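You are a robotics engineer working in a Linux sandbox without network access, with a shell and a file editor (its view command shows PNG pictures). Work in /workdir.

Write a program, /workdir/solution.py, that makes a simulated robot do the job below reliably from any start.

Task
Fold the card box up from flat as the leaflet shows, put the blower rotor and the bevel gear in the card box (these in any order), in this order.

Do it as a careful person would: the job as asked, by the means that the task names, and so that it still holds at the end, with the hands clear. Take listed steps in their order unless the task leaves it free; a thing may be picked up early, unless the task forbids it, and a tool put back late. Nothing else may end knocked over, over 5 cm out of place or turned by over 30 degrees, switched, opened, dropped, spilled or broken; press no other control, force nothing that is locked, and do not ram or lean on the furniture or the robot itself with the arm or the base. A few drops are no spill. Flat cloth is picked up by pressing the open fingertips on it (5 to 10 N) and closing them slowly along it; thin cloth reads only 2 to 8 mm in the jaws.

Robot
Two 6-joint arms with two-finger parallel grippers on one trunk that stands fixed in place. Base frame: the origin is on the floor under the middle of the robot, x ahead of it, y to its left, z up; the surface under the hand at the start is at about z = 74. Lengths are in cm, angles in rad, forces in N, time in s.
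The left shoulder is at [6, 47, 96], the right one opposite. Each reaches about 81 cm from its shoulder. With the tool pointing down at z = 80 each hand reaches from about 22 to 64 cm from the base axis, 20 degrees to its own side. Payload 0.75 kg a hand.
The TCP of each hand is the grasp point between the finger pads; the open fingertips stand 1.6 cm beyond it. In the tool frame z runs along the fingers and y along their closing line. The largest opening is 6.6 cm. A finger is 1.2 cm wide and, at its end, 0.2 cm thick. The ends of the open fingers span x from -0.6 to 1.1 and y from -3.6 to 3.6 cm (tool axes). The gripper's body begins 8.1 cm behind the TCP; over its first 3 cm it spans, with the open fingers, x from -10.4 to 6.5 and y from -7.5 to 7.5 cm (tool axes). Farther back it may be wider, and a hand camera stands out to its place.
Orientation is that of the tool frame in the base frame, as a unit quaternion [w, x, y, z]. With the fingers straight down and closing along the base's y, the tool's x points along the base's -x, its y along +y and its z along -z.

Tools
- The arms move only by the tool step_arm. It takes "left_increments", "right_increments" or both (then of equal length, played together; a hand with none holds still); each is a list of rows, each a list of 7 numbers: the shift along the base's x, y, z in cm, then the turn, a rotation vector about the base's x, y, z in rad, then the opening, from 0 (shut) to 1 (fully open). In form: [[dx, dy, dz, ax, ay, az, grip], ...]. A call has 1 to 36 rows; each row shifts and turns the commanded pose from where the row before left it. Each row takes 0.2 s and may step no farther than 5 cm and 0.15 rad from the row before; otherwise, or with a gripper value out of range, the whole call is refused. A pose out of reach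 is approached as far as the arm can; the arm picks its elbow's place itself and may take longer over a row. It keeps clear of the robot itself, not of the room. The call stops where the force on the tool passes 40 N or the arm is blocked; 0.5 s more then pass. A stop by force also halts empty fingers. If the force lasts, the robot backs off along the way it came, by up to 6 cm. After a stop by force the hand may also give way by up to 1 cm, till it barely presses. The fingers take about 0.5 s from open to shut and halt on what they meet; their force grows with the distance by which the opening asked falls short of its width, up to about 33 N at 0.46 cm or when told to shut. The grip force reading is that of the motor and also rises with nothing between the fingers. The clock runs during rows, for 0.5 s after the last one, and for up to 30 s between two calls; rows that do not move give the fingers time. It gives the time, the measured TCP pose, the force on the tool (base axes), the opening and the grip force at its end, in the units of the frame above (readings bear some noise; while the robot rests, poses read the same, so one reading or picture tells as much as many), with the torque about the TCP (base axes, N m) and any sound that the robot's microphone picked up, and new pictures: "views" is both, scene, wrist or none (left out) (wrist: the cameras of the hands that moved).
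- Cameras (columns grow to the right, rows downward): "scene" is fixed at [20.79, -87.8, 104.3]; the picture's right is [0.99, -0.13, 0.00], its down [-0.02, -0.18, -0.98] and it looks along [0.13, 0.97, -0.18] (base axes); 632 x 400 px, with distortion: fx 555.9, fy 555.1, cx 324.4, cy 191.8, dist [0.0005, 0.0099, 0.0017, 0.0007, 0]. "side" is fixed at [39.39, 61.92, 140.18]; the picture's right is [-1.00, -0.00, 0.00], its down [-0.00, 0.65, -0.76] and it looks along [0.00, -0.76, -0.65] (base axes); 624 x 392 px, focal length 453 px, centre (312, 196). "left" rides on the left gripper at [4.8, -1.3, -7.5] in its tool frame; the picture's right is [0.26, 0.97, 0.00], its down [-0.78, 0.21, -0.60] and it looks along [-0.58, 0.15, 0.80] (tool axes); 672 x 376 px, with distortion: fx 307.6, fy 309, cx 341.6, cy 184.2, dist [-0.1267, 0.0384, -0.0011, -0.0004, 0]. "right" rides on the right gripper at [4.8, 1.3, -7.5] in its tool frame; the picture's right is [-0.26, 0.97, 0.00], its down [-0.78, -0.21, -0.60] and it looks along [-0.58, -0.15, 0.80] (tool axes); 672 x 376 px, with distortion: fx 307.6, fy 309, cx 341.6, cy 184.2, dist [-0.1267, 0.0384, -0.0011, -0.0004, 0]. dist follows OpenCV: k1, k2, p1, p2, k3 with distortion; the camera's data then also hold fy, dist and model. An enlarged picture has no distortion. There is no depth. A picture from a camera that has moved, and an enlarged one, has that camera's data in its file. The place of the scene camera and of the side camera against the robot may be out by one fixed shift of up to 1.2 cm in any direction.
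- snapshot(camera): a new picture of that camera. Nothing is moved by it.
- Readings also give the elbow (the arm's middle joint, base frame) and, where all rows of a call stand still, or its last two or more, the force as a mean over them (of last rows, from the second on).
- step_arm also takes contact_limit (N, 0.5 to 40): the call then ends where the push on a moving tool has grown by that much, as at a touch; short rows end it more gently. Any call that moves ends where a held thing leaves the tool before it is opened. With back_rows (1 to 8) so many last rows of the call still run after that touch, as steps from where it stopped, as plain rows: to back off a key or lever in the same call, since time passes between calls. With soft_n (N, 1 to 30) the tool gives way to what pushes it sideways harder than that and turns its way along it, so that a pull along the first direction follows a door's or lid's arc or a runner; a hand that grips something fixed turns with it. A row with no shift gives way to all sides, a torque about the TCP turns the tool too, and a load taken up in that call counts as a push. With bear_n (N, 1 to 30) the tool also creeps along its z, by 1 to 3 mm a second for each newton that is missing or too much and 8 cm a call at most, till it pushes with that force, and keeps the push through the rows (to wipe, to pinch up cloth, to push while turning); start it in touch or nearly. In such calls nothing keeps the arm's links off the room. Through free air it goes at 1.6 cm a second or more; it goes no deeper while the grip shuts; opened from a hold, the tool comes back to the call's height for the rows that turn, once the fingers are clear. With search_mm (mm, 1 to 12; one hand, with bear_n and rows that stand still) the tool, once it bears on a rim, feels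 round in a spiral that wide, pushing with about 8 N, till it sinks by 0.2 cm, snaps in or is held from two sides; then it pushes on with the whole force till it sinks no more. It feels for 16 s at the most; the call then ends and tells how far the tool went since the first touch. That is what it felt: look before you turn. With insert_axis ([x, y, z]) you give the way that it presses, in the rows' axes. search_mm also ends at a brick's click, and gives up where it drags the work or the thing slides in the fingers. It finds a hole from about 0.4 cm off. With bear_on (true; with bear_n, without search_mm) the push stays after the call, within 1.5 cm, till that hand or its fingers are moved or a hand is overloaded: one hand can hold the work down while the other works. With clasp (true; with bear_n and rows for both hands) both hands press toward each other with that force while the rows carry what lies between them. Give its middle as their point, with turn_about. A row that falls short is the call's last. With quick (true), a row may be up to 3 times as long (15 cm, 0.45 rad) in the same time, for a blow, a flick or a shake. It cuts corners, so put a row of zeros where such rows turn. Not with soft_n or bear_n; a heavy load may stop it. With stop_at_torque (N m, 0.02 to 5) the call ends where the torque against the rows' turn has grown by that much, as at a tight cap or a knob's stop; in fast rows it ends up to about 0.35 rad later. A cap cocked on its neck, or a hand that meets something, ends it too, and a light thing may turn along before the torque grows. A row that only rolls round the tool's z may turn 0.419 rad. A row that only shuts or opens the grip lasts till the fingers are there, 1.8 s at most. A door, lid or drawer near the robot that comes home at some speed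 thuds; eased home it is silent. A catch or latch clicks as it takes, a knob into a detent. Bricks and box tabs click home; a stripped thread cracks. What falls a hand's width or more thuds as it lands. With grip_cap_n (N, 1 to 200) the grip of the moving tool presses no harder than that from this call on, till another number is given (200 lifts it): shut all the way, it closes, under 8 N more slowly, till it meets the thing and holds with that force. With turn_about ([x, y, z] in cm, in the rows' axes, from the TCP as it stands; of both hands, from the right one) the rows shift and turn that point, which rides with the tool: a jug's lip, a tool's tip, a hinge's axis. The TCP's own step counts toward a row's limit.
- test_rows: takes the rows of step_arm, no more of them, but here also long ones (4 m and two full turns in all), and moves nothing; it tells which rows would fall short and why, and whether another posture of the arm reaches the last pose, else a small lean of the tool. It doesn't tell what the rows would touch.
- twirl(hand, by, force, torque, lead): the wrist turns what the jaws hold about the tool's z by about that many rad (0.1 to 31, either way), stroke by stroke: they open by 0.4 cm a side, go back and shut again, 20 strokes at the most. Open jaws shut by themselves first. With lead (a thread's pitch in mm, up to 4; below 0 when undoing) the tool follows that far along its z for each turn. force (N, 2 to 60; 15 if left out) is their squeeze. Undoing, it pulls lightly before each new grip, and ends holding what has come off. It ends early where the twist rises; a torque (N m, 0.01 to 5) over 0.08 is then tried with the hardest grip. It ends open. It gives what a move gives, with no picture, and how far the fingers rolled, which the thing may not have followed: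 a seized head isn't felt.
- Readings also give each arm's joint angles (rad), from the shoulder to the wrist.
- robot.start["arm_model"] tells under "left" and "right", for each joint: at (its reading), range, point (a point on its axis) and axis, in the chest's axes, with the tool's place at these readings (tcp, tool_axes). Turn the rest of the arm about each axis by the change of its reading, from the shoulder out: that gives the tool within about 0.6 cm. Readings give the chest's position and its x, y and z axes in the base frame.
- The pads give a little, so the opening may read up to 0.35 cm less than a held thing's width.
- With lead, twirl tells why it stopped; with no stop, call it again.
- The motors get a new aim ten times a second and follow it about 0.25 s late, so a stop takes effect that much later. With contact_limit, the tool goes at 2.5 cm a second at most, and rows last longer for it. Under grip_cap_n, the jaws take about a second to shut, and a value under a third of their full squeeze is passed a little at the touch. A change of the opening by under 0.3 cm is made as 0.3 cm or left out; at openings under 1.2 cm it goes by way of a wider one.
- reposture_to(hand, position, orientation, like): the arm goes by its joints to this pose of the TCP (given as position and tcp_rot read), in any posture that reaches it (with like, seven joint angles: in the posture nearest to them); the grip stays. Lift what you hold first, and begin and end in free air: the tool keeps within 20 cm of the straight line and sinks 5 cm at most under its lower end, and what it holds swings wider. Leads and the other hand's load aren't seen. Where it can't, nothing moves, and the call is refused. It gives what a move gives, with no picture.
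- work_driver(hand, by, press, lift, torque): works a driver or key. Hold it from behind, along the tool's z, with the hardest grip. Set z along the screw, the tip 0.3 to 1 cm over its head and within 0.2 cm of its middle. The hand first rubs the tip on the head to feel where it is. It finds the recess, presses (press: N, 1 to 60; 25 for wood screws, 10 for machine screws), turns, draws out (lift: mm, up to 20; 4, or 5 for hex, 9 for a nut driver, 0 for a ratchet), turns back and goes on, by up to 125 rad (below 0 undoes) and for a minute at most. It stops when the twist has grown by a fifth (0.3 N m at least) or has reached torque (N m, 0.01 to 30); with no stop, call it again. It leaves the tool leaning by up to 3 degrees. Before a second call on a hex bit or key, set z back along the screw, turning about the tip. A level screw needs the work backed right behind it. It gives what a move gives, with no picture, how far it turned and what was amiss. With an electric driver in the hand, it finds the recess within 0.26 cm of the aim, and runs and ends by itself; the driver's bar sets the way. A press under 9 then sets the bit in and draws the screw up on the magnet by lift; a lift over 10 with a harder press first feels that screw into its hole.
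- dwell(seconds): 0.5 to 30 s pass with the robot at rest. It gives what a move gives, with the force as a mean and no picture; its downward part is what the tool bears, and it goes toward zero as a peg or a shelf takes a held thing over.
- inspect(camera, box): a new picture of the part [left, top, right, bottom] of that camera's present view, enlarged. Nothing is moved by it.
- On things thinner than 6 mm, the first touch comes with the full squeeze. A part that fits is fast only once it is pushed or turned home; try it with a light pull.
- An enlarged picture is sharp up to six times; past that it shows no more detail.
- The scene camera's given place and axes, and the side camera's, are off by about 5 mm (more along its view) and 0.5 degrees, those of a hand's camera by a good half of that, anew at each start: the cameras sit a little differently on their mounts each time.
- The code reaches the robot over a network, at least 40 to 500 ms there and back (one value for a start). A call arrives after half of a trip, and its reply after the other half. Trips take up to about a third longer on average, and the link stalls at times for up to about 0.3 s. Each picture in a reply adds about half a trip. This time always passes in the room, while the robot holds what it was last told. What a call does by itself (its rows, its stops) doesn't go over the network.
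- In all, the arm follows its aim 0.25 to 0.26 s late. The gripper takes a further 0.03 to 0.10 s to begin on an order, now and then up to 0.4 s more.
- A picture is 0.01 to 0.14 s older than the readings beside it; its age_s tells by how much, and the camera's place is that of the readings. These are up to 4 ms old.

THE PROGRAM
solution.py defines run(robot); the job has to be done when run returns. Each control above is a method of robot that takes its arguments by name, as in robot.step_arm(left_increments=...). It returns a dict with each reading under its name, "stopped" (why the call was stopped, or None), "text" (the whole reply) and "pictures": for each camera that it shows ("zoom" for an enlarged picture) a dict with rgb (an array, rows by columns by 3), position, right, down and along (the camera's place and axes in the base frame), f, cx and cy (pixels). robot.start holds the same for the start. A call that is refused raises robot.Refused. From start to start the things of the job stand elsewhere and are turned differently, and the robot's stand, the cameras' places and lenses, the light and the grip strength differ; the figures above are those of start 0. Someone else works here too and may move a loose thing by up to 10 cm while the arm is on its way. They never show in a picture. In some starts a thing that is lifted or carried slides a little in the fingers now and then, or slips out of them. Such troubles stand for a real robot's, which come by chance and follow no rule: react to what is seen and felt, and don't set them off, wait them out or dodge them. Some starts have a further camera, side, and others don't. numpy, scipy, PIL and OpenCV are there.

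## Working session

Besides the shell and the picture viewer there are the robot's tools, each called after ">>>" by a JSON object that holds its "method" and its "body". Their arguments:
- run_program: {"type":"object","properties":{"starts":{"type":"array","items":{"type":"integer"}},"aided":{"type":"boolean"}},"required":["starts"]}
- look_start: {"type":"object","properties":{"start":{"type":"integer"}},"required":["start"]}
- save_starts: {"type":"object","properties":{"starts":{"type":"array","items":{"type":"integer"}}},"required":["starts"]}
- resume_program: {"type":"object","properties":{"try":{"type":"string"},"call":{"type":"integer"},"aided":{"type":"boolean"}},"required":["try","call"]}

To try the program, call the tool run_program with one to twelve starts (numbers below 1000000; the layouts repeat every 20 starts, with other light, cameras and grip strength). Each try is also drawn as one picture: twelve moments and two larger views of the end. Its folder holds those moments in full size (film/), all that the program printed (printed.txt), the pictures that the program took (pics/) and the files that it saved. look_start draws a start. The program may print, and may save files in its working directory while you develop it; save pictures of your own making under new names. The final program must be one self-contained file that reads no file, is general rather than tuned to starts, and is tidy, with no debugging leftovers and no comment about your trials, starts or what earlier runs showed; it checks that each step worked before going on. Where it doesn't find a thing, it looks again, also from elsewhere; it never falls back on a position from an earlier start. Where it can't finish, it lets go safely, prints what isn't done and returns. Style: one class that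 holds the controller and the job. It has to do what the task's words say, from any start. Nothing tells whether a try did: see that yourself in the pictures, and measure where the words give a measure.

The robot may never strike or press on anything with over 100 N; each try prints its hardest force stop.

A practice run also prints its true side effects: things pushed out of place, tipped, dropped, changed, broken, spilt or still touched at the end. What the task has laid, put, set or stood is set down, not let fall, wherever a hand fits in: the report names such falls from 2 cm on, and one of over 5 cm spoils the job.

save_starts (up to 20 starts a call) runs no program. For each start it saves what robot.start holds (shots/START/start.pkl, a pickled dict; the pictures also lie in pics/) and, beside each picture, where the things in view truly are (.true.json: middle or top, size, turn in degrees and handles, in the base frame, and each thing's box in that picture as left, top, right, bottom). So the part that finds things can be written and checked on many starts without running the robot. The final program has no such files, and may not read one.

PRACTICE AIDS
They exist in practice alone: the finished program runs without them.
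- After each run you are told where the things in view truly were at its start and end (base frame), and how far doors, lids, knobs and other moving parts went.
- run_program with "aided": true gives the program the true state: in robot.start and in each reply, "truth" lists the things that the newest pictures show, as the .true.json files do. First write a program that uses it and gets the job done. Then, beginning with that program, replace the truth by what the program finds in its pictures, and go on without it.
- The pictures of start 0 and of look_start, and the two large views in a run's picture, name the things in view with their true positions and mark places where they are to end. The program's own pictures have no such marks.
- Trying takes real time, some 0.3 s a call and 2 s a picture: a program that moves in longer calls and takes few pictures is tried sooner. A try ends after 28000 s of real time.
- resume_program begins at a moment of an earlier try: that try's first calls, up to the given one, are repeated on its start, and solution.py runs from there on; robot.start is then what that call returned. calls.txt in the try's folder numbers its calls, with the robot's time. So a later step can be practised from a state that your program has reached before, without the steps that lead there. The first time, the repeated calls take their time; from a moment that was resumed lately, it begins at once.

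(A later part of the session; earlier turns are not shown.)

```bash
cd /workdir; sed -n 330,900p p3.py
```

```text
            grips = 1, None if self.carried else 1
            self.move(**{hand: [(np.array([x, y, TABLE + 26]), turn(EY, 20) @ DOWN, grip)] for hand, y, grip in zip(HANDS, ys, grips)})
            for hand in HANDS:
                views[hand].append(self.hand_view(hand))
        return views["left"], views["right"]

    def survey(self):
        """Find the box, the state of its folds and the parts."""
        self.clear_hands()
        self.misses += 1
        left, right = self.views_from(*STATIONS[(self.misses - 1) % len(STATIONS)])
        loose = {index: 5 for index in range(1, 13) if abs(self.angles[index]) > 10}
        guesses = [(pose, state) for state in self.states() for pose in search_box(left, self.changed(state))]
        fits = [self.match(view, guesses, (5, 5, 20), loose) for view in left]
        if self.angles[wall(1)] < 62 and all(fit.wrong < WORST_MATCH and fit.edges > 80 for fit in fits):
            align_fits(fits)
            self.doubt["right"] = FIRST_DOUBT
            log(' aligned', fits[0].box - self.tbox() if self.T else 0, np.degrees(rotvec(fits[0].view.twist)))  #D
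        self.adopt(min(fits, key=lambda fit: fit.wrong - fit.edges / 2000))
        fits += [self.match(view, [(self.box, {})], (0, 0, 0), {}) for view in right]
        trust = [(fit.wrong < WORST_MATCH) * min(fit.edges / 100, 1) for fit in fits]
        if max(trust[2:]) > 0.4:
            self.adopt(fits[2 + np.argmax(trust[2:])])
        views = [fit.view if share > 0.4 else view for view, fit, share in zip(left + right, fits, trust)]
        for name in PARTS:
            if name not in self.packed and name != self.carried:
                found = [(*find_part(view, name), share) for view, share in zip(views, trust)]
                score, place, _ = max(found, key=lambda sight: (sight[0] > 0.6, sight[0] + sight[2] / 4))
                log(' part', name, score, place, self.T.get(name, {}).get('centre'))  #D
                if score > 0.6:
                    self.parts[name] = place
                elif name not in self.parts or len(self.locked) == 2:
                    raise RuntimeError(f"the {name} is not in sight")
        self.seen, self.misses = True, 0

    def states(self):
        """The ways in which the step that is under way may have left the creases."""
        for side in WALLS:
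            if self.angles[wall(side)] < 62:
                return [{}] + [{wall(side): angle} for angle in (50, 85) if self.angles[wall(side)] > 10]
        for side, end in EARS:
            if self.angles[ear(side, end)] < 62:
                return [{ear(side, end): angle} for angle in (-5, 40, 80)]
        for end in sorted({-1, 1} - self.locked):
            return [flap(end, *angles) for angles in ((0, 0, 0), (20, 5, 0), (50, 24, 3), (52, 56, 37), (90, 85, 95))]
        return [{}]

    # ---- Holding and shifting the card ----

    def pressing_spot(self, hand, spots, least, goal):
        """The first of these spots, and a lean away from the other hand, with which a hand can press now and at the goal."""
        s = own_side(hand)
        for (x, y), more in itertools.product(spots, range(0, 38 - least, 3)):
            axes = turn(EZ, 2 * more * s) @ turn(EX, -(least + more) * s) @ turn(EZ, (90 - 2 * more) * s) @ DOWN
            places = self.world([x, y, 0]), turn(EZ, goal[2]) @ [x, y, 0] + [*goal[:2], TABLE]
            if all(place[0] > NEAREST and self.reaches(hand, place + d, axes) for place in places for d in (EX - 3 * EZ, 7 * EZ)):
                log(' hover', hand, (x, y), least + more)  #D
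                return x, y, axes
        log(' unreachable', hand, spots, self.box)  #D
        raise RuntimeError("the card lies out of reach")

    def hover(self, hand, x, y, axes, grip=0.0):
        """Bring a hand to just over a spot on the card."""
        self.travel(hand, self.world([x, y, 0]) - 10 * axes[:, 2], axes, 1, 9)
        self.look(hand)
        self.move(**{hand: [(self.by_finger([x, y, 7], axes, EX, 0), axes, grip)]})
        self.go(hand, self.by_finger([x, y, 1.3], axes, EX, 0))

    def bear(self, newtons, *hands):
        """From just over the card, put the fingertips down and keep them pressing."""
        self.move(rebase=False, **{hand: [(self.target(hand)[0] - 0.9 * EZ,), (None, None, None, -newtons * EZ)] for hand in hands})
        for _ in range(3):
            if max([self.anchor(hand, EZ) for hand in hands]) < 0.1:
                break
            self.move(rebase=False, **{hand: [()] for hand in hands})

    def brace(self, against=NO_PUSH):
        """The next leg for the holding right hand: it bears against the other hand's push, and keeps pressing firmly."""
        force = self.force("right")
        lack = np.clip(min(FIRM - force[2], 33 - np.linalg.norm(force)), -7, 7)
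        return None, None, None, np.r_[-against[:2], np.clip(self.push["right"][2] - 0.7 * lack, -32, -8)]

    def hold(self, spot, grip=0.0):
        """Press the card firmly down at this spot with the right hand."""
        now = self.local(self.pose("right")[0])
        if np.linalg.norm(now[:2] - spot) > 2 or now[2] > 1.5 or self.force("right")[2] < 8 or not self.push["right"].any():
            self.withdraw("left", 12)
            self.hover("right", *self.pressing_spot("right", [spot, np.add(spot, (0, -0.9))], 28, self.box), grip)
            self.bear(14, "right")
        for _ in range(4):
            if abs(FIRM - self.force("right")[2]) < 2.5:
                break
            self.move(rebase=False, right=[self.brace()])
        self.show('right', 'hold %s' % self.push['right'])  #D

    def slide_blank(self):
        """Slide and turn the blank under both hands' fingertips, till it lies across in front of the robot."""
        goal = self.station()
        for hand in HANDS:
            spots = [(x, y * own_side(hand)) for y in (14, 20, 8) for x in (0, 5, -2.5, -5)]
            spots += [(11, 8 * own_side(hand))] * int(self.angles[wall(1)] < 10)
            self.hover(hand, *self.pressing_spot(hand, spots, 13, goal))
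        self.bear(10, *HANDS)
        spots = {hand: self.local(self.pose(hand)[0]) for hand in HANDS}
        start, change, ways = self.box, goal - self.box, {hand: [] for hand in HANDS}
        overshoot = np.r_[0.7 * unit(change[:2]), 0.15 * change[2] + np.clip(change[2], -2, 2)]  # the soft arms lag
        for t in np.linspace(0, 1, 5):
            self.box = start + t * (change + overshoot)
            for hand in HANDS:
                ways[hand].append(self.world(spots[hand]) * [1, 1, 0] + self.target(hand)[0] * EZ)
        self.seen = False
        self.move(speed=0.9, rebase=False, **{
            hand: [(b, None, None, 3.3 * unit(b - a) - 10 * EZ) for a, b in zip(way, way[1:])] + [(), (None, None, None, -10 * EZ)]
            for hand, way in ways.items()})
        for hand in HANDS:
            self.anchor(hand)

    def pinch_wall(self, hand):
        """Take the back wall between the fingers, upright."""
        if self.pinching == hand and self.opening(hand) > 0.08:
            return
        s = own_side(hand)
        spot = np.array([6.85, 3.5 * s, 3.2])
        self.withdraw(other(hand), 22)
        choice = self.first_reachable(hand, [spot, spot + 9 * EZ], [(90 * s, 1, lean * s) for lean in range(18, 35, 4)])
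        self.travel(hand, self.world(spot + [-2, 0, 9]), self.tool(*choice), 1)
        self.look(hand, (1, 1, 3), {wall(side): 2 for side in WALLS if self.angles[wall(side)] > 10})
        axes = self.tool(*choice)
        self.pinching = hand
        self.move(grip_cap_n=200, **{hand: [(self.world(spot) - 5 * axes[:, 2], axes, 0.6), (self.world(spot),), (None, None, 0), ()]})
        self.show(hand, 'pinched')  #D
        if self.opening(hand) < 0.08:
            raise RuntimeError("the fingers missed the wall")

    def carry(self, hand, goal):
        """Slide and turn the box to this pose by the wall that the hand pinches, and keep it down on the table."""
        if np.linalg.norm((goal - self.box) * [1, 1, 0.3]) > 1.7:
            (point, axes), spot, frame = self.target(hand), self.local(self.pose(hand)[0]), self.frame()
            self.box = np.array(goal, float)
            there = np.r_[self.world(spot)[:2], point[2]], self.frame() @ frame.T @ axes
            self.move(speed=1.5, spin=0.06, rebase=False, **{hand: [(None, None, None, NO_PUSH), there]})
        self.go(hand, push=-7 * EZ, rebase=False)
        self.show(hand, 'carried')  #D

    def straighten(self, x):
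        """Take a partly folded box by its back wall and set it straight in front of the robot, at this x."""
        self.pinch_wall("left")
        self.carry("left", self.station(x))
        self.view_end(1, 0, {})

    # ---- The long walls ----

    def wall_tool(self, side, points, yaw, lean_x, lean_y):
        return self.first_reachable("left", points, [(yaw - less, lean_x * side, lean_y + more) for more in (0, 10) for less in (0, 10, 20)])

    def open_wall(self, side):
        """Catch a flat wall's edge with a finger's lowest corner and turn it up, so that it springs back to a gap over the table."""
        self.hold((0.5 * side, -13.5), grip=1)
        choice = self.wall_tool(side, [[10.2 * side, -9.3, 1], [6 * side, -9.3, 4], [11 * side, -9.3, 7]], 90 + 13 * side, 7, 8)

        def at(radius, height):
            return self.by_finger([(6.65 + radius) * side, -9.3, height], self.tool(*choice), side * EX)

        self.travel("left", at(WALL_LENGTH - 1, 8), self.tool(*choice), 1, 9)
        self.look("left", (1, 1, 3), {wall(side): 2}, [{}, {wall(side): 22}])
        if self.angles[wall(side)] > 12:
            return
        self.angles[wall(side)] = 0
        axes, inward = self.tool(*choice), self.frame() @ [-side, -0.3, 0]  # toward the holding hand, so that the card does not turn
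        self.go("left", at(WALL_LENGTH + 0.45, 3), axes)
        self.settle("left", at(WALL_LENGTH + 0.45, 0.6), axes)
        self.move(rebase=False, left=[(at(WALL_LENGTH + 0.45, 0), axes), (None, None, None, -7 * EZ)])
        floor = (self.pose("left")[0] - at(0, 0))[2]
        self.show('left', 'down %.2f' % floor)  #D
        way = [(at(WALL_LENGTH, floor), None, None, n * inward - d * EZ) for n, d in ((4, 8), (8, 8), (9, 6), (9, 3.5), (9, 1))]
        for a in (2, 5, 9, 14, 20, 26, 32, 38, 44, 50, 56):
            radial, tangent = inward * cos(a) - EZ * sin(a), inward * sin(a) + EZ * cos(a)
            way.append((at(WALL_LENGTH * cos(a), floor + WALL_LENGTH * sin(a)), None, None,
                        9 * min(1, 1.35 - a / 80) * radial + 3 * min(a / 10, 1) * tangent))
        for step in way:
            self.move(rebase=False, left=[step], right=[self.brace(0.65 * step[3])])
            self.miss('left')  #D
        self.move(rebase=False, right=[self.brace()],
                  left=[(at(WALL_LENGTH + 1, WALL_LENGTH * sin(56)), None, None, NO_PUSH), (at(WALL_LENGTH + 1.5, 7),)])
        self.aim["left"] = self.read("left")
        self.look("left", (0.7, 0.7, 3), {wall(side): 8}, [{wall(side): a} for a in (2, 14, 26)])
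        if self.angles[wall(side)] < 10:
            self.angles[wall(side)] = min(self.angles[wall(side)], 2)

    def raise_wall(self, side):
        """Put one finger under a wall's raised edge and carry the wall well past upright, from where it springs back."""
        index = wall(side)
        self.hold((-1.2 * side, -9.2))
        choice = self.wall_tool(side, [[10.5 * side, -2.5, 1], [3 * side, -2.5, 6], [-1.5 * side, -2.5, 2]], 90, 12.5 + 1.5 * side, 12)

        def carrying(a, gap=-0.25):
            if a > 75:
                radius, height = (WALL_LENGTH - 1.35) * cos(a) + 0.15 * sin(a), (WALL_LENGTH - 1.35) * sin(a) - 0.15 * cos(a)
            else:
                below = min(1.35, WALL_LENGTH * sin(a) - 0.15)
                radius, height = WALL_LENGTH * cos(a) - below * 0.25 + gap, WALL_LENGTH * sin(a) - below
            return self.by_finger([(6.65 + radius) * side, -2.5, HALF_CARD + height], self.tool(*choice), side * EX)

        def bend(angles, shares):
            inward, held = self.frame() @ [-side, -0.45, 0], self.pose("right")[0]
            pushes = [share * (WALL_MOMENT / (WALL_LENGTH - 1.35 * (a > 75)) * (EZ * cos(a) + inward * sin(a)) + 3 * max(cos(1.3 * a), 0) * inward)
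                      for a, share in zip(angles, shares)]
            self.move(speed=1.2, rebase=False, left=[(carrying(a), None, None, push) for a, push in zip(angles, pushes)],
                      right=[self.brace(0.7 * push) for push in pushes])
            self.box[:2] += (self.pose("right")[0] - held)[:2]
            self.miss('left')  #D

        self.travel("left", carrying(self.angles[index], 0.8) + 7 * EZ, self.tool(*choice), 1, 7)
        self.look("left", loose={index: 3}, guesses=[{}, {index: 1}])
        start = self.angles[index]
        if start < 10:
            return
        self.go("left", carrying(start, 0.8) + 3 * EZ, self.tool(*choice))
        self.settle("left", carrying(start, 0.8), self.tool(*choice))
        for part in np.array_split(np.linspace(start, 145, 18), 6):
            bend(part, np.minimum((part - start) / 20, 1))
        self.keep(14)
        self.miss('left')  #D
        bend(np.linspace(145, 87, 7), np.linspace(0.8, 0, 7))
        self.move(left=[(carrying(75, 1), None, None, NO_PUSH), (carrying(75, 1) + 4 * EZ,), (self.world([0, 1, 13]),)])
        ears = [ear(side, end) for end in (-1, 1)]
        self.look("left", (1, 1, 4), {index: 6, **dict.fromkeys(ears, 3)}, [{}, {index: 60}, {index: 85, **dict.fromkeys(ears, -8)}])

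    def square_walls(self, end):
        """Set the long walls, which sag outward as their ears are folded, upright again: one hand pinches, the other pushes."""
        hand, holder = hand_at(end), hand_at(-end)
        self.pinch_wall(holder)
        self.carry(holder, self.station())
        self.view_end(end, -1, {wall(side): 4 for side in WALLS})
        axes = self.tool(*self.first_reachable(hand, [[-3, 7 * end, 3], [-6, 7 * end, 9]], [(90 * end, 0, lean * end) for lean in range(18, 40, 3)]))
        start, stop = (self.by_finger([x, 7 * end, 4], axes, -EX) for x in (-9.2, -6.75))
        self.travel(hand, start, axes, 1, 9)
        self.go(hand, stop, push=1.5 * self.frame() @ EX, speed=1, rebase=False)
        self.keep(2)
        self.miss(hand)  #D
        self.move(**{hand: [((start + stop) / 2, None, None, NO_PUSH), (start + 5 * EZ,)]})
        self.angles, self.squared = self.changed({wall(side): 86 for side in WALLS}), True

    # ---- The ears ----

    def fold_ear(self, side, end, peak=136):
        """Push an ear round its crease with one fingertip, low down and near its end, so that its wall stays put."""
        hand, index = hand_at(end), ear(side, end)
        if end > 0:
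            self.hold((1.2, -9.2))
        else:
            self.pinch_wall("left")
            self.carry("left", self.station(NEAR if side > 0 else FAR - 1))
        self.view_end(end, side, {wall(1): 4, wall(-1): 4, ear(1, end): 5, ear(-1, end): 5})

        def arc(angle):
            reach = np.interp(angle, (0, 70), (5.0, 4.35))
            return self.on_panel(index, [8.2 * side, (10.5 + reach) * end, 0], {index: angle, wall(side): 85})

        def at(angle, opening, newtons):
            axes = self.tool(choice[0], side * np.interp(angle, (20, 110), (8, -12)), *choice[2:])
            push = newtons * self.frame() @ unit(arc(angle + 1) - arc(angle))
            return self.by_finger(arc(angle), axes, side * EX, opening), axes, opening / OPEN, push

        def ahead(angle):
            return at(angle, np.interp(angle, (0, 50, 90, 112), (5, 2.4, 2.4, 0)), 2 * (angle > -10))

        swings = [(lean, (lean - 12) * (side < 0)) for lean in range(12, 40, 4)]
        choice = self.first_reachable(hand, [arc(90), arc(peak) + [0.6, -end, 0]],
                                      [((90 - swing) * end, -12 * side, lean * end, swing * end) for lean, swing in swings])
        start, axes, grip, _ = ahead(-28)
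        self.travel(hand, start + 7 * EZ, axes, grip)
        self.go(hand, start, speed=2)
        for part in np.array_split(np.linspace(-16, peak, 16), 4):
            self.move(rebase=False, **{hand: [ahead(a) for a in part]})
            self.miss(hand)  #D
        self.keep(10)
        self.move(**{hand: [at(a, 0, 0) for a in np.linspace(peak - 15, 65, 5)]})
        self.view_end(end, side, {wall(side): 4, index: 8}, [{index: a} for a in (0, 45, 85)])

    # ---- The end walls ----

    def view_flap(self, end, *guesses):
        self.view_end(end, 0, {**flap(end, 5, 6, 6), ear(1, end): 4, ear(-1, end): 4}, [flap(end, *guess) for guess in guesses])

    def crease_flap(self, end, lift=3.0):
        """Lift the box a little by its wall, put a finger under an end flap, raise the flap and bend its top over."""
        hand, holder, choice = hand_at(end), hand_at(-end), (0, 0, 35 * end)
        self.pinch_wall(holder)
        self.carry(holder, self.station())
        held = self.target(holder)[0]

        def at(point):
            return self.by_finger(point + 3 * EX, self.tool(*choice), end * EY), self.tool(*choice), 1

        def carrying(rise, roll):
            slope = max(rise + roll, 55)
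            return self.on_flap(end, rise, roll, 23.77) - 2 * np.array([0, end * cos(slope), sin(slope)])

        def bend(states, newtons, shift=0.0):
            way, back, grip = [], [], self.target(holder)[0]
            for k, state in enumerate(states, 1):
                self.box[1] += shift / len(states)
                push = newtons * self.frame() @ unit(carrying(*np.add(state, 1)) - carrying(*state))
                way.append((*at(carrying(*state)), push))
                back.append((grip + shift * k / len(states) * EY, None, None, -7 * EZ - 0.8 * push * [1, 1, 0]))
            self.move(speed=1.5, rebase=False, **{hand: way, holder: back})
            self.miss(hand)  #D

        self.view_flap(end, self.angles[outer(end):][:3])
        self.travel(hand, *at(np.array([0, 25 * end, 6])), 8)
        self.go(hand, *at(np.array([0, 25 * end, 1.2])), speed=2)
        self.go(holder, held + lift * EZ, push=NO_PUSH, speed=1)
        self.show(holder, 'lifted')  #D
        self.go(hand, *at(carrying(0, 0) + (lift - 0.2) * EZ), speed=1)
        self.miss(hand)  #D
        steps = np.linspace(0, 1, 7)[1:]
        self.move(rebase=False, **{hand: [(*at(carrying(30 * t, 0) + lift * (1 - t) * EZ), 1.5 * t * EZ) for t in steps],
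                                   holder: [(held + lift * (1 - t) * EZ, None, None, -7 * t * EZ) for t in steps]})
        self.miss(hand)  #D
        bend(((38, 4), (48, 8)), 2.5)
        bend(((58, 13), (68, 20)), 2.5, self.station(raised=True)[1] - self.box[1])
        bend(((78, 30), (85, 43), (88, 58), (88, 72)), 2.5)
        self.keep(5)
        bend(((78, 62), (64, 50), (50, 38), (42, 28)), 0)
        self.go(hand, self.world([0, 17 * end, 15]))
        self.view_flap(end, (0, 0, 0), (18, 3, 0), (50, 24, 3))

    def roll_flap(self, end):
        """Push an end flap over the ears with the inner finger, then pinch the doubled wall and push its tabs home."""
        hand, holder = hand_at(end), hand_at(-end)
        self.pinch_wall(holder)
        self.carry(holder, self.station())
        self.view_flap(end, self.angles[outer(end):][:3])
        axes = self.tool(*self.first_reachable(hand, [[0, 8 * end, 7], [0, 9 * end, 0]], [(0, 0, lean * end) for lean in (3, 6)]))

        def at(point, opening=OPEN):
            return self.by_finger(point, axes, -end * EY, opening), axes, opening / OPEN

        def face(rise, roll):
            return self.on_flap(end, rise, roll, 22.0)

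        def pushing(rise, roll):
            opening = OPEN if roll < 105 else np.interp(roll, (105, 170), (12.5, 11.3)) - face(rise, roll)[1] * end
            return (*at(face(rise, roll), min(opening, OPEN)), 4 * self.frame() @ unit(face(rise, roll + 1) - face(rise, roll)))

        edge = self.on_panel(outer(end) + 2, [0, 23.77 * end, HALF_CARD], {})
        if self.angles[outer(end) + 2] < 60:
            outside = np.array([0, (max(edge[1] * end, 14) + 1.8) * end, edge[2] - 1.6])
            self.travel(hand, *at(outside + 4.6 * EZ), 15)
            self.go(hand, *at(outside))
            for states in (((55, 50), (63, 64), (70, 78), (78, 88)), ((83, 96), (86, 104), (87, 114), (87, 124)),
                           ((87, 134), (87, 144), (88, 154), (88, 164))):
                self.move(speed=1.0, rebase=False, **{hand: [pushing(*state) for state in states]})
                self.miss(hand)  #D
        else:
            self.travel(hand, self.world([0, 10.2 * end, 8]), axes, 0.7)
        self.lock_tabs(end, axes)

    def lock_tabs(self, end, axes):
        """Pinch an end wall low down till it is shut, then drag its inner side down so that the tabs drop into their slots."""
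        hand = hand_at(end)
        for x in (0, 3, -3):
            self.go(hand, self.world([x, 10.3 * end, 1.4]), axes, 3.6 / OPEN, NO_PUSH, speed=1.5, grip_cap_n=200)
            self.move(rebase=False, **{hand: [(None, None, 0), (), (), ()]})
            self.show(hand, 'shut')  #D
            self.anchor(hand)
            middle = self.pose(hand)[0]
            self.move(rebase=False, grip_cap_n=10, **{hand: [(), (None, None, None, -10 * EZ), (middle - 0.4 * EZ,), ()]})
            self.show(hand, 'down')  #D
            self.move(**{hand: [(None, None, 3.6 / OPEN), (), (), (None, None, None, NO_PUSH), (middle,)]})
            if self.clicks[end] >= 2:
                break
        self.move(grip_cap_n=200, **{hand: [(None, None, 0.7), (self.world([0, 9.5 * end, 11]),)]})
        if self.clicks[end]:
            axes = self.tool(90 * end, 0, 4 * end)
            top = middle + self.frame() @ [-x, -0.55 * end, 0] + (TABLE + 6.7 - middle[2]) * EZ
            self.go(hand, top + 2.5 * EZ, axes, 0)
            self.settle(hand, top + 0.8 * EZ, axes)
            self.bear(16, hand)
            self.show(hand, 'top')  #D
        self.view_flap(end, (50, 24, 3), (52, 56, 37), (90, 85, 95))
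        if self.angles[outer(end) + 2] < 60:
            self.squared, self.clicks[end] = False, 0
        elif self.clicks[end] or self.tries["roll_flap", end] > 2:
            self.locked.add(end)
            self.angles = self.changed({**flap(end, 90, 85, 95), ear(1, end): 90, ear(-1, end): 90})

    # ---- The parts ----

    def part_tool(self, name):
        """Tool axes for taking a part and for setting it down; they differ by a turn about the vertical only."""
        spot = [*PLACES[name], 0]
        _, _, lean = self.first_reachable("right", [spot, spot + 10 * EZ], [(-90, 0, -lean) for lean in range(12, 29, 4)])
        place = self.local(self.parts[name]) * [1, 1, 0]
        return self.tool(*self.first_reachable("right", [place, place + 9 * EZ], [(-90, 0, lean, swing) for swing in (0, 20, 40, 60)])), lean

    def pick_part(self, name):
        self.withdraw("left", 22)
        axes, self.lean = self.part_tool(name)
        for height in (14, 7, 7):
            aim = self.parts[name] + 1.5 * EZ - (height - 1.5) / -axes[2, 2] * axes[:, 2]
            self.travel("right", aim, axes, 1, 0 if np.linalg.norm(self.pose("right")[0] - aim) < 9 else 14)
            score, place = find_part(self.hand_view("right"), name)
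            log(' part', name, score, place, self.T.get(name, {}).get('centre')); self.save_view()  #D
            if score < 0.6:
                raise RuntimeError(f"the {name} is not where it was")
            moved, self.parts[name] = np.linalg.norm(place - self.parts[name]), place
            if height < 10 and moved < 1.2:
                break
        self.go("right", place + 4 * EZ, axes, 6.1 / OPEN)
        self.settle("right", place + 3.6 * EZ, axes)
        self.go("right", place + 0.1 * EZ, speed=1.2)
        touch = self.pose("right")[0]
        self.show('right', 'touch %s' % (touch - place))  #D
        if touch[2] > TABLE + 1.25:
            raise RuntimeError(f"a finger has landed on something beside the {name}")
        self.go("right", np.r_[place[:2], touch[2] + 0.2])
        self.carried = name
        self.move(grip_cap_n=20, right=[(None, None, 0), (), (), (), (), ()])
        self.show('right', 'gripped %s' % (self.pose('right')[0] - place))  #D
        self.foot = self.pose("right")[0][2] - TABLE
        self.go("right", place + 4 * EZ, speed=1.5)
        self.zoom('side', place, 10)  #D
        if self.opening("right") < 2.5:
            raise RuntimeError(f"the {name} was not caught")

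    def place_part(self, name):
        x, y = PLACES[name]
        self.travel("right", self.world([0, -11, 13]), self.tool(-90, 0, self.lean), None, 12)
        self.look("right", (1, 1, 3))
        axes = self.tool(-90, 0, self.lean)
        self.go("right", self.world([x, y, 10]), axes)
        self.go("right", self.world([x, y, self.foot + 1]), speed=1.5)
        if self.opening("right") < 2.5:
            raise RuntimeError(f"the {name} has slipped out")
        self.go("right", self.world([x, y, self.foot - 0.4]), speed=0.5)
        self.show('right', 'set')  #D
        self.carried = None
        self.move(grip_cap_n=200, right=[(None, None, (self.opening("right") + 1.1) / OPEN), (), ()])
        self.move(speed=2, right=[(self.world([x, y, 10]),), (self.world([x, y - 2, 13]), None, 1)])
        score, place = find_part(self.hand_view("right"), name)
        log(' part', name, score, place, self.T.get(name, {}).get('centre')); self.save_view()  #D
        if score < 0.5 or (abs(self.local(place)[:2]) > [5, 8.5]).any():
            raise RuntimeError(f"the {name} is not in the box")
        self.packed.add(name)

    # ---- The whole job ----

    def placing(self, x, slack=1.0):
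        """The step that brings the box to this x, if it is not there."""
        off = abs(self.box - self.station(x)) / slack
        if self.angles[wall(1)] < 62:
            return (self.slide_blank,) if (off > [2.5, 2.5, 10]).any() else None
        return (self.straighten, x) if (off > [1.7, 2.5, 9]).any() else None

    def next_step(self):
        """The first step that is not done yet, as a method and its arguments."""
        for side in WALLS:
            angle = self.angles[wall(side)]
            if angle < 74 and max(self.angles[ear(side, end)] for end in (-1, 1)) < 30:
                return self.placing(NEAR if side > 0 else FAR) or (self.open_wall if angle < 10 else self.raise_wall, side)
        for side, end in EARS:
            if self.angles[ear(side, end)] < 62:
                return (end > 0 and self.placing(FAR)) or (self.fold_ear, side, end)
        for end in (-1, 1):
            if end not in self.locked:
                method = self.square_walls if not self.squared else self.crease_flap if self.angles[outer(end)] < 35 else self.roll_flap
                return (end > 0 and self.placing(NEAR, 2)) or (method, end)
        for name in PARTS:
            if name not in self.packed:
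                return self.placing(NEAR, 2) or (self.place_part if self.carried == name else self.pick_part, name)
        return None

    def work(self):
        """Do step after step. Returns why the job could not be finished, or None."""
        trouble = "a step would not work"
        while True:
            step = self.next_step() if self.seen else (self.survey,)
            if step is None:
                return None
            name = step[0].__name__, *step[1:]
            self.tries[name] += 1
            if self.tries[name] > {"survey": 24, "straighten": 10}.get(name[0], 6):
                return trouble
            self.mark(step)  #D
            try:
                step[0](*step[1:])
            except (RuntimeError, self.robot.Refused) as error:
                self.failed(error)  #D
                trouble, self.seen = str(error), False

    def finish(self, trouble):
        """Set down what is still held, take the hands away and say how far the job got."""
        for _ in range(3):
            try:
                if self.carried and self.opening("right") > 2.5:
                    self.travel("right", self.parts[self.carried] + self.foot * EZ, self.pose("right")[1], None)
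                self.carried = None
                self.clear_hands()
                self.move(**{hand: [(np.array([30, 26 * own_side(hand), TABLE + 24]), DOWN, 1)] for hand in HANDS})
                break
            except (RuntimeError, self.robot.Refused):
                continue
        left = ["the box is not fully folded"] * (len(self.locked) < 2)
        left += [f"the {name} is not in the box" for name in PARTS if name not in self.packed]
        print(f"Not done: {'; '.join(left)} ({trouble})." if left else "The box is folded and both parts are in it.")


def run(robot):
    job = BoxJob(robot)
    job.finish(job.work())
```

```bash
cd /workdir; cat p1.py p2.py
```

```text
"""Fold a card box up from its flat blank, then put the blower rotor and the bevel gear in it.

The hands' cameras are matched against a model of the blank, which gives the box's pose, the angle of every
crease and the hands' own errors. The next step is always chosen from what was last seen.
Lengths are in cm, forces in N and angles in degrees.
"""
import collections
import contextlib
import copy
import itertools
import math
from types import SimpleNamespace

import cv2
import numpy as np
from scipy.ndimage import map_coordinates
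from scipy.spatial.transform import Rotation

TABLE, TABLE_EDGE = 74.0, 19.0
HALF_CARD = 0.15
TIP = np.array([0.37, 0.0, 1.6])
OPEN = 6.6
HANDS = ("left", "right")
EX, EY, EZ = np.eye(3)


def sin(degrees):
    return math.sin(math.radians(degrees))


def cos(degrees):
    return math.cos(math.radians(degrees))


def turn(axis, degrees):
    return Rotation.from_rotvec(np.multiply(axis, math.radians(degrees))).as_matrix()


def rotvec(matrix):
    return Rotation.from_matrix(matrix).as_rotvec()


def from_rotvec(vector):
    return Rotation.from_rotvec(vector).as_matrix()


def from_quaternion(q):
    return Rotation.from_quat([q[1], q[2], q[3], q[0]]).as_matrix()


def unit(v):
    v = np.asarray(v, float)
    return v / np.maximum(np.linalg.norm(v, axis=-1, keepdims=True), 1e-9)


# ---- The blank. Its frame: x across, y along, z up from the table. ----

def wall(side):
    return 1 + (side > 0)


def ear(side, end):
    return 3 + 2 * (side > 0) + (end > 0)


def outer(end):
    return 7 + 3 * (end > 0)


def build_panels():
    """Each panel: parent, hinge point, hinge axis, convex outline, which edges are cut."""
    panels = [None] * 13

    def add(index, parent, pivot, axis, outline, cut, sx=1, sy=1):
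        points = np.array([(x * sx, y * sy, HALF_CARD) for x, y in outline])
        panels[index] = (parent, np.array([*pivot, HALF_CARD]), np.array(axis, float), points, cut)

    add(0, -1, (0, 0), EZ, [(-6.65, -10.8), (6.65, -10.8), (6.65, 10.8), (-6.65, 10.8)], ())
    for s in (-1, 1):
        add(wall(s), 0, (6.65 * s, 0), -s * EY, [(6.65, -10.5), (12.9, -10.5), (12.9, 10.5), (6.65, 10.5)], (1,), s)
        for e in (-1, 1):
            outline = [(6.95, 10.5), (12.72, 10.5), (12.45, 14.2), (11.15, 16.63), (7.3, 16.63), (6.95, 16.3)]
            add(ear(s, e), wall(s), (0, 10.5 * e), e * EX, outline, (1, 2, 3, 4, 5), s, e)
        strips = ((10.8, 17.1, 6.73, 6.73), (17.1, 17.8, 6.33, 6.3), (17.8, 23.77, 6.3, 6.02))
        for k, (near, far, w0, w1) in enumerate(strips):
            add(outer(s) + k, outer(s) + k - 1 if k else 0, (0, near * s), s * EX,
                [(-w0, near), (w0, near), (w1, far), (-w1, far)], (1, 2, 3) if k == 2 else (1, 3), 1, s)
    return panels


PANELS = build_panels()
SLOTS = [np.array([3.47 * s, 10.155 * e]) for s in (-1, 1) for e in (-1, 1)]
SLOT_HALF = np.array([1.39, 0.225])


def build_outline():
    """Bounding planes of every panel, and points spread along all their edges."""
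    planes, rim = [], []
    for index, (_, _, _, points, cut) in enumerate(PANELS):
        rows = [(*EZ, 2 * HALF_CARD, 1), (*-EZ, 0, 1)]
        for k, (a, b) in enumerate(zip(points, np.roll(points, -1, 0))):
            along = unit(b - a)
            out = np.cross(along, EZ)
            out *= np.sign(out @ (a - points.mean(0)))
            rows.append((*out, out @ a + (0 if k in cut else 0.1), 2 if k in cut else 1))
            count = int(np.linalg.norm(b - a) / 0.55)
            for t in (np.arange(count) + 0.5) / max(count, 1):
                p = a + (b - a) * t
                if not (abs(p[1]) > 23.7 and 1.9 < abs(p[0]) < 5):
                    rim += [(index, *(p + face * HALF_CARD * EZ), *along) for face in (-1, 1)]
        planes.append(np.array(rows))
    for slot in SLOTS:
        for s in (-1, 1):
            rim += [(0, slot[0] + x, slot[1] + s * SLOT_HALF[1], 2 * HALF_CARD, *EX) for x in (-0.9, -0.3, 0.3, 0.9)]
            rim.append((0, slot[0] + s * SLOT_HALF[0], slot[1], 2 * HALF_CARD, *EY))
    rim = np.array(rim)
    return planes, rim[:, 0].astype(int), rim[:, 1:4], rim[:, 4:]


PLANES, RIM_PANEL, RIM_POINT, RIM_ALONG = build_outline()
CARRIES = np.eye(13, dtype=bool)
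for _child in range(1, 13):
    CARRIES[:, _child] |= CARRIES[:, PANELS[_child][0]]


def place_panels(box, angles):
    """Rotation and shift of each panel for a box pose (x, y, heading) and hinge angles, in degrees."""
    rotations, shifts = [turn(EZ, box[2])], [np.array([box[0], box[1], TABLE])]
    for (parent, pivot, axis, _, _), angle in zip(PANELS[1:], angles[1:]):
        r = turn(axis, angle)
        shifts.append(shifts[parent] + rotations[parent] @ (pivot - r @ pivot))
        rotations.append(rotations[parent] @ r)
    return np.array(rotations), np.array(shifts)


def cast(placed, eye, rays):
    """What each ray meets first (0 nothing, 1 a card face, 2 a cut edge), how far along it, and on which panel."""
    label, depth, panel = np.zeros(len(rays), int), np.full(len(rays), np.inf), np.full(len(rays), -1)
    for index, (r, t, planes) in enumerate(zip(*placed, PLANES)):
        start, way = (eye - t) @ r, rays @ r
        slope = way @ planes[:, :3].T
        reach = (planes[:, 3] - planes[:, :3] @ start) / np.where(abs(slope) < 1e-9, 1e-9, slope)
        entries = np.where(slope < 0, reach, -np.inf)
        enter, leave = entries.max(1), np.where(slope >= 0, reach, np.inf).min(1)
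        hit = (enter < leave) & (enter > 0) & (enter < depth)
        if index == 0:
            spot = (start + way * np.where(hit, enter, 0)[:, None])[:, :2]
            hit &= ~(abs(abs(spot) - SLOTS[-1]) < SLOT_HALF).all(1)
        label[hit], depth[hit], panel[hit] = planes[entries.argmax(1), 4][hit], enter[hit], index
    return label, depth, panel


# ---- Pictures ----

RADII = (40, 30, 20, 14, 10, 6, 4, 3)
PARTS = {"blower rotor": ((2.2, 0), (2.2, 2.6)), "bevel gear": ((2.05, 0), (2.05, 0.8), (0.8, 2.4))}  # radius, height
PART_FOOT = 0.35


def make_view(picture, white=(1, 1, 1)):
    """An undistorted picture in neutral colours, with its camera."""
    K = np.array([[picture["f"], 0, picture["cx"]], [0, picture.get("fy", picture["f"]), picture["cy"]], [0, 0, 1.0]])
    rgb = np.ascontiguousarray(picture["rgb"], np.uint8)
    if picture.get("dist") is not None:
        rgb = cv2.undistort(rgb, K, np.array(picture["dist"], float))
    u, _, vt = np.linalg.svd(np.c_[picture["right"], picture["down"], picture["along"]])
    view = SimpleNamespace(K=K, eye=np.array(picture["position"], float), axes=u @ vt, valid=np.zeros(rgb.shape[:2], np.uint8))
    view.valid[2:-2, 2:-2] = 1
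    sort_colours(view, cv2.GaussianBlur(rgb.astype(np.float32), (0, 0), 0.7) / np.float32(white))
    return view


def sort_colours(view, rgb):
    red, green, blue = rgb.transpose(2, 0, 1)
    view.rgb, view.light = rgb, rgb.mean(2)
    view.warm, view.tint = np.maximum(red - blue, 0), (red - blue) / (red + blue + 12)
    orange = (red - green > 0.6 * (red - blue)) & (red - green > 0.18 * red + 4)
    view.parts = dict(zip(PARTS, (orange, (blue - red > 0.25 * blue + 4) & (blue - green > 0.15 * blue + 2))))
    view.teal = (green - red > 0.2 * green + 4) & (blue < 1.15 * green)
    view.card = (view.tint > 0.115) & (red > 42) & (green > 0.62 * red) & (green < 0.97 * red) & ~orange
    view.bare = (abs(view.tint) < 0.085) & (view.light > 50)


def table_colour(view):
    """The colour cast of the grey table in front of the robot."""
    v, u = np.nonzero(view.valid)
    rgb, ground = view.rgb[v, u], on_level(view, np.c_[u, v], 0)
    grey = (rgb.min(1) > 0.77 * rgb.max(1)) & (rgb.min(1) > 45) & (abs(ground[:, :2] - [34, 0]) < [18, 50]).all(1)
    colour = np.median(rgb[grey], 0) if grey.sum() > 500 else np.ones(3)
    return colour / colour.mean()


def project(view, points):
    q = (points - view.eye) @ view.axes @ view.K.T
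    return q[..., :2] / np.maximum(q[..., 2:], 1e-3)


def rays(view, pixels):
    return np.concatenate([pixels, np.ones_like(pixels[..., :1])], -1) @ (view.axes @ np.linalg.inv(view.K)).T


def on_level(view, pixels, height):
    """Where the rays through these pixels are at this height over the table."""
    way = rays(view, pixels)
    return view.eye + way * ((TABLE + height - view.eye[2]) / np.minimum(way[..., 2:], -1e-3))


def usable(view, pixels):
    u, v = np.round(np.clip(pixels, -1, 1e4)).astype(int).T
    height, width = view.valid.shape
    return view.valid[np.clip(v, 0, height - 1), np.clip(u, 0, width - 1)].T > 0


def sample(image, points):
    return map_coordinates(image, [points[..., 1], points[..., 0]], order=1, mode="nearest")


def shift_view(view, offset, rotation):
    """Move a camera, and turn it about its hand's fingertips."""
    r = from_rotvec(rotation)
    view.eye, view.axes = view.pivot + offset + r @ (view.eye - view.pivot), r @ view.axes
    view.pivot, view.offset, view.twist = view.pivot + offset, view.offset + offset, r @ view.twist


def mount_view(view, tips, rotation, eye, axes, opening):
    """Put the camera on a hand at this pose, and blank out that hand's fingers."""
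    view.eye, view.axes = eye, axes
    for s in (-1, 1):
        corners = [(x, s * (opening / 2 + y), z) for x, y, z in
                   ((-0.2, 0, 1.65), (0.95, 0, 1.65), (0.95, 0.2, 1.65), (-2.2, 0.2, -4.5), (2.25, 0.2, -4.5),
                    (2.25, 2.75, -4.5), (1.6, 1.5, -1.4), (0, 4.5, -4.5), (-2.4, 0.2, -7), (1.5, 0.2, -7), (1, 5, -7))]
        hull = cv2.convexHull(np.int32(np.clip(project(view, np.array(corners)), -5000, 5000)))
        cv2.fillConvexPoly(view.valid, hull, 0)
        cv2.polylines(view.valid, [hull], True, 0, 5)
    view.pivot, view.eye, view.axes = tips, tips + rotation @ (eye - TIP), rotation @ axes


def finger_edges(opening):
    edges = []
    for s in (-1, 1):
        y = s * opening / 2
        edges += [((-0.12, y, 1.6), (0.86, y, 1.6)), ((-0.12, y, 1.6), (-1.27, y + 0.28 * s, -1.9)),
                  ((0.86, y + 0.08 * s, 1.6), (1.49, y + 1.31 * s, -1.4))]
    return np.array(edges)


def find_mount(view, eye, axes, opening):
    """The hand camera's true place in the tool frame, from where the fingertips show."""
    light = cv2.GaussianBlur(np.minimum(view.rgb.max(2), 110), (0, 0), 0.7)
    grid = np.array(list(itertools.product(range(-6, 7), repeat=3)))
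    for step in (0.12, 0.025):
        eyes = eye + grid * step
        q = (finger_edges(opening) - eyes[:, None, None]) @ axes @ view.K.T
        q = q[..., :2] / q[..., 2:]
        a, b = q[:, :, 0], q[:, :, 1]
        normal = unit((b - a)[..., ::-1] * [1, -1])
        middle = q.reshape(len(eyes), 2, 6, 2).mean(2).repeat(3, 1)
        normal = 1.2 * (normal * np.sign((((a + b) / 2 - middle) * normal).sum(-1, keepdims=True)))[:, :, None]
        points = a[:, :, None] + (b - a)[:, :, None] * np.linspace(0.1, 0.9, 8)[:, None]
        eye = eyes[(sample(light, points + normal) - sample(light, points - normal)).mean((1, 2)).argmax()]
    return eye


def match_edges(view, placed, radius):
    """Pair the model's visible card borders with borders in the picture, up to `radius` pixels away."""
    r, t = placed[0][RIM_PANEL], placed[1][RIM_PANEL]
    points = np.einsum("nij,nj->ni", r, RIM_POINT) + t
    pixels = project(view, points)
    along = unit(project(view, points + 0.05 * np.einsum("nij,nj->ni", r, RIM_ALONG)) - pixels)
    keep = np.flatnonzero(usable(view, pixels) & ((points - view.eye) @ view.axes[:, 2] > 3))
    points, pixels, along = points[keep], pixels[keep], along[keep]
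    normal = along[:, ::-1] * [1, -1]
    seen = cast(placed, view.eye, points - view.eye)[1] > 1 - 0.25 / np.linalg.norm(points - view.eye, axis=1)
    sides = np.array([cast(placed, view.eye, rays(view, pixels + d * normal))[0] == 1 for d in (-2, -0.4, 0.4, 1.1, 2, -1.1)])
    ahead, behind = sides[[2, 3, 4]], sides[[1, 5, 0]]
    forward, backward = behind.all(0) & ~ahead[:2].any(0), ahead.all(0) & ~behind[:2].any(0)
    normal[backward] *= -1
    chosen = seen & (forward | backward)
    if radius > 6:
        chosen &= cast(placed, view.eye, rays(view, pixels + 0.5 * min(radius, 20) * normal))[0] == 0
    keep, points, pixels, along, normal = keep[chosen], points[chosen], pixels[chosen], along[chosen], normal[chosen]
    steps = np.arange(-radius - 3, radius + 3.1, 0.5)
    line = pixels[:, None] + normal[:, None] * steps[:, None]
    warm, tint = (sum(sample(image, line + k * along[:, None]) for k in (-2, 0, 2)) / 3 for image in (view.warm, view.tint))
    inside, beyond = (warm[:, 2:-10] + warm[:, 4:-8]) / 2, (warm[:, 8:-4] + warm[:, 9:-3]) / 2
    clear = usable(view, line)
    strength = (inside - beyond) / (inside + beyond + 15) * (tint[:, 2:-10] > 0.11) * clear[:, :-12] * clear[:, 12:]
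    steps = steps[6:-6]
    slope = (warm[:, 5:-7] - warm[:, 7:-5]) / (inside + beyond + 15)
    score = np.where(strength > 0.12, np.minimum(strength, 0.3) + slope, 0) * np.exp(-0.5 * (steps / radius) ** 2)
    best = score.argmax(1)
    found = score[np.arange(len(best)), best] > 0
    return RIM_PANEL[keep][found], points[found], normal[found], steps[best][found]


def fit_box(view, box, angles, box_sd, angle_sd, hand_sd):
    """Refine the box's pose, its creases' angles and the pose error of the hand that took this view."""
    view, box, angles = copy.copy(view), np.array(box, float), np.array(angles, float)
    sd = np.concatenate([box_sd, angle_sd[1:], hand_sd]).astype(float)
    moved = np.zeros(len(sd))
    for radius in RADII:
        placed = place_panels(box, angles)
        panel, points, normal, error = match_edges(view, placed, radius)
        pixels = project(view, points)
        pull = np.stack([((project(view, points + 0.01 * e) - pixels) * normal).sum(1) / 0.01 for e in np.eye(3)], 1)
        jacobian = np.zeros((len(points), len(sd)))
        jacobian[:, :2] = pull[:, :2]
        for j, (_, pivot, axis, _, _) in enumerate(PANELS):
            lever = points - (placed[0][j] @ pivot + placed[1][j])
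            jacobian[:, 2 + j] = np.cross(lever, pull) @ (placed[0][j] @ axis) * CARRIES[j, panel] * math.radians(1)
        jacobian[:, 15:] = -np.c_[pull, np.cross(points - view.pivot, pull) * math.radians(1)]
        jacobian *= sd
        step = np.zeros(len(sd))
        for scale in (radius, radius / 2, radius / 3.5, radius / 3.5):
            weight = 1 / (1 + ((error - jacobian @ step) / scale) ** 2) ** 2 / (3 + radius / 2)
            normal_matrix = jacobian.T @ (jacobian * weight[:, None]) + np.eye(len(sd))
            step = np.linalg.solve(normal_matrix, jacobian.T @ (weight * error) - moved)
        moved += step
        change = step * sd
        box += change[:3]
        angles[1:] += change[3:15]
        shift_view(view, change[15:18], np.radians(change[18:]))
    wrong, uneven = mismatch(view, box, angles)
    edges = int((abs(error - jacobian @ step) < 1.5).sum())
    return SimpleNamespace(box=box, angles=angles, view=view, wrong=wrong, edges=edges, cost=wrong + uneven - edges / 2000)


def mismatch(view, box, angles):
    """How far the model is from explaining a picture: the share of its area that is off, and that of uneven shading."""
    height, width = view.valid.shape
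    v, u = np.mgrid[2:height:4, 2:width:4].reshape(2, -1)
    ground = on_level(view, np.c_[u, v], 0)
    near = (abs((ground[:, :2] - box[:2]) @ turn(EZ, box[2])[:2, :2]) < [16, 28]).all(1) & (ground[:, 0] > TABLE_EDGE)
    label, _, panel = cast(place_panels(box, angles), view.eye, rays(view, np.c_[u, v]))
    card, bare = (mask[v, u] & (view.valid[v, u] > 0) for mask in (view.card, view.bare))
    wrong = 20 + (card & near & (label == 0)).sum() + (bare & (label == 1)).sum()
    total = 20 + (card & (near | (label > 0))).sum()
    shades = [np.log(view.light[v, u][card & (panel == index)]) for index in range(13)]
    uneven = sum(np.minimum(((shade - np.median(shade)) / 0.4) ** 2, 1).sum() for shade in shades if len(shade) > 5)
    return wrong / total, uneven / total


def align_fits(fits):
    """One view cannot tell the box's heading from the hand's; the line between the places of two views can."""
    tips = np.array([complex(*fit.view.pivot[:2]) for fit in fits])
    seen = (tips - [complex(*fit.box[:2]) for fit in fits]) * np.exp([-1j * math.radians(fit.box[2]) for fit in fits])
    heading = np.angle((tips[1] - tips[0]) / (seen[1] - seen[0]))
    middle = tips.mean() - seen.mean() * np.exp(1j * heading)
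    for fit in fits:
        shift_view(fit.view, np.zeros(3), (heading - math.radians(fit.box[2])) * EZ)
        fit.box = np.array([middle.real, middle.imag, math.degrees(heading)])


def search_box(views, angles):
    """A few box poses, anywhere on the table, that put the most of the model's rim on card-coloured pixels."""
    rotations, shifts = place_panels((0, 0, 0), angles)
    points = np.einsum("nij,nj->ni", rotations[RIM_PANEL], RIM_POINT) + shifts[RIM_PANEL]
    middles = np.array([r @ panel[3].mean(0) + t for r, t, panel in zip(rotations, shifts, PANELS)])
    points = (points + 0.8 * unit(middles[RIM_PANEL] - points))[::7]
    grid = np.array([(x, y, 0) for x in range(14, 56) for y in range(-18, 42)])
    worths = [(view.card - 1.5 * view.bare) * view.valid for view in views]
    found = []
    for heading in range(-72, 73, 4):
        score = np.zeros(len(grid))
        for view, worth in zip(views, worths):
            pixels = project(view, grid[:, None] + points @ turn(EZ, heading).T)
            u, v = np.clip(pixels, 0, np.array(worth.shape[::-1]) - 1).astype(int).T
            score += worth[v, u].sum(0)
        found.append((score.max(), *grid[score.argmax(), :2], heading))
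    poses = []
    for _, *pose in sorted(found, reverse=True):
        if all(abs(pose[2] - better[2]) > 14 for better in poses):
            poses.append(pose)
    return poses[:2]


def middle_of(hull):
    moments = cv2.moments(hull)
    return np.array([moments["m10"], moments["m01"]]) / moments["m00"]


def find_part(view, name):
    """How well the best patch of a part's colour matches its outline (0 to 1), and where the part then stands."""
    rings = np.array([(r * cos(a), r * sin(a), TABLE + PART_FOOT + z) for r, z in PARTS[name] for a in range(0, 360, 15)])
    mask = cv2.morphologyEx(view.parts[name] * view.valid, cv2.MORPH_CLOSE, np.ones((5, 5), np.uint8))
    best = 0.0, None
    for contour in cv2.findContours(mask, cv2.RETR_EXTERNAL, cv2.CHAIN_APPROX_SIMPLE)[0]:
        hull = cv2.convexHull(np.float32(contour))
        if cv2.contourArea(hull) < 120:
            continue
        seen = on_level(view, middle_of(hull), 1.5) * [1, 1, 0]
        if not (10 < seen[0] < 62 and abs(seen[1]) < 62):
            continue
        place = seen
        for _ in range(3):
            model = cv2.convexHull(np.float32(project(view, rings + place)))
            place = place + seen - on_level(view, middle_of(model), 1.5) * [1, 1, 0]
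        shared = cv2.intersectConvexConvex(hull, model)[0]
        left, top, width, height = cv2.boundingRect(contour)
        cloth = view.teal[max(top - 4, 0):top + height + 4, max(left - 4, 0):left + width + 4].mean()
        score = shared / (cv2.contourArea(hull) + cv2.contourArea(model) - shared) - cloth
        if score > best[0]:
            best = score, place + TABLE * EZ
    return best
```

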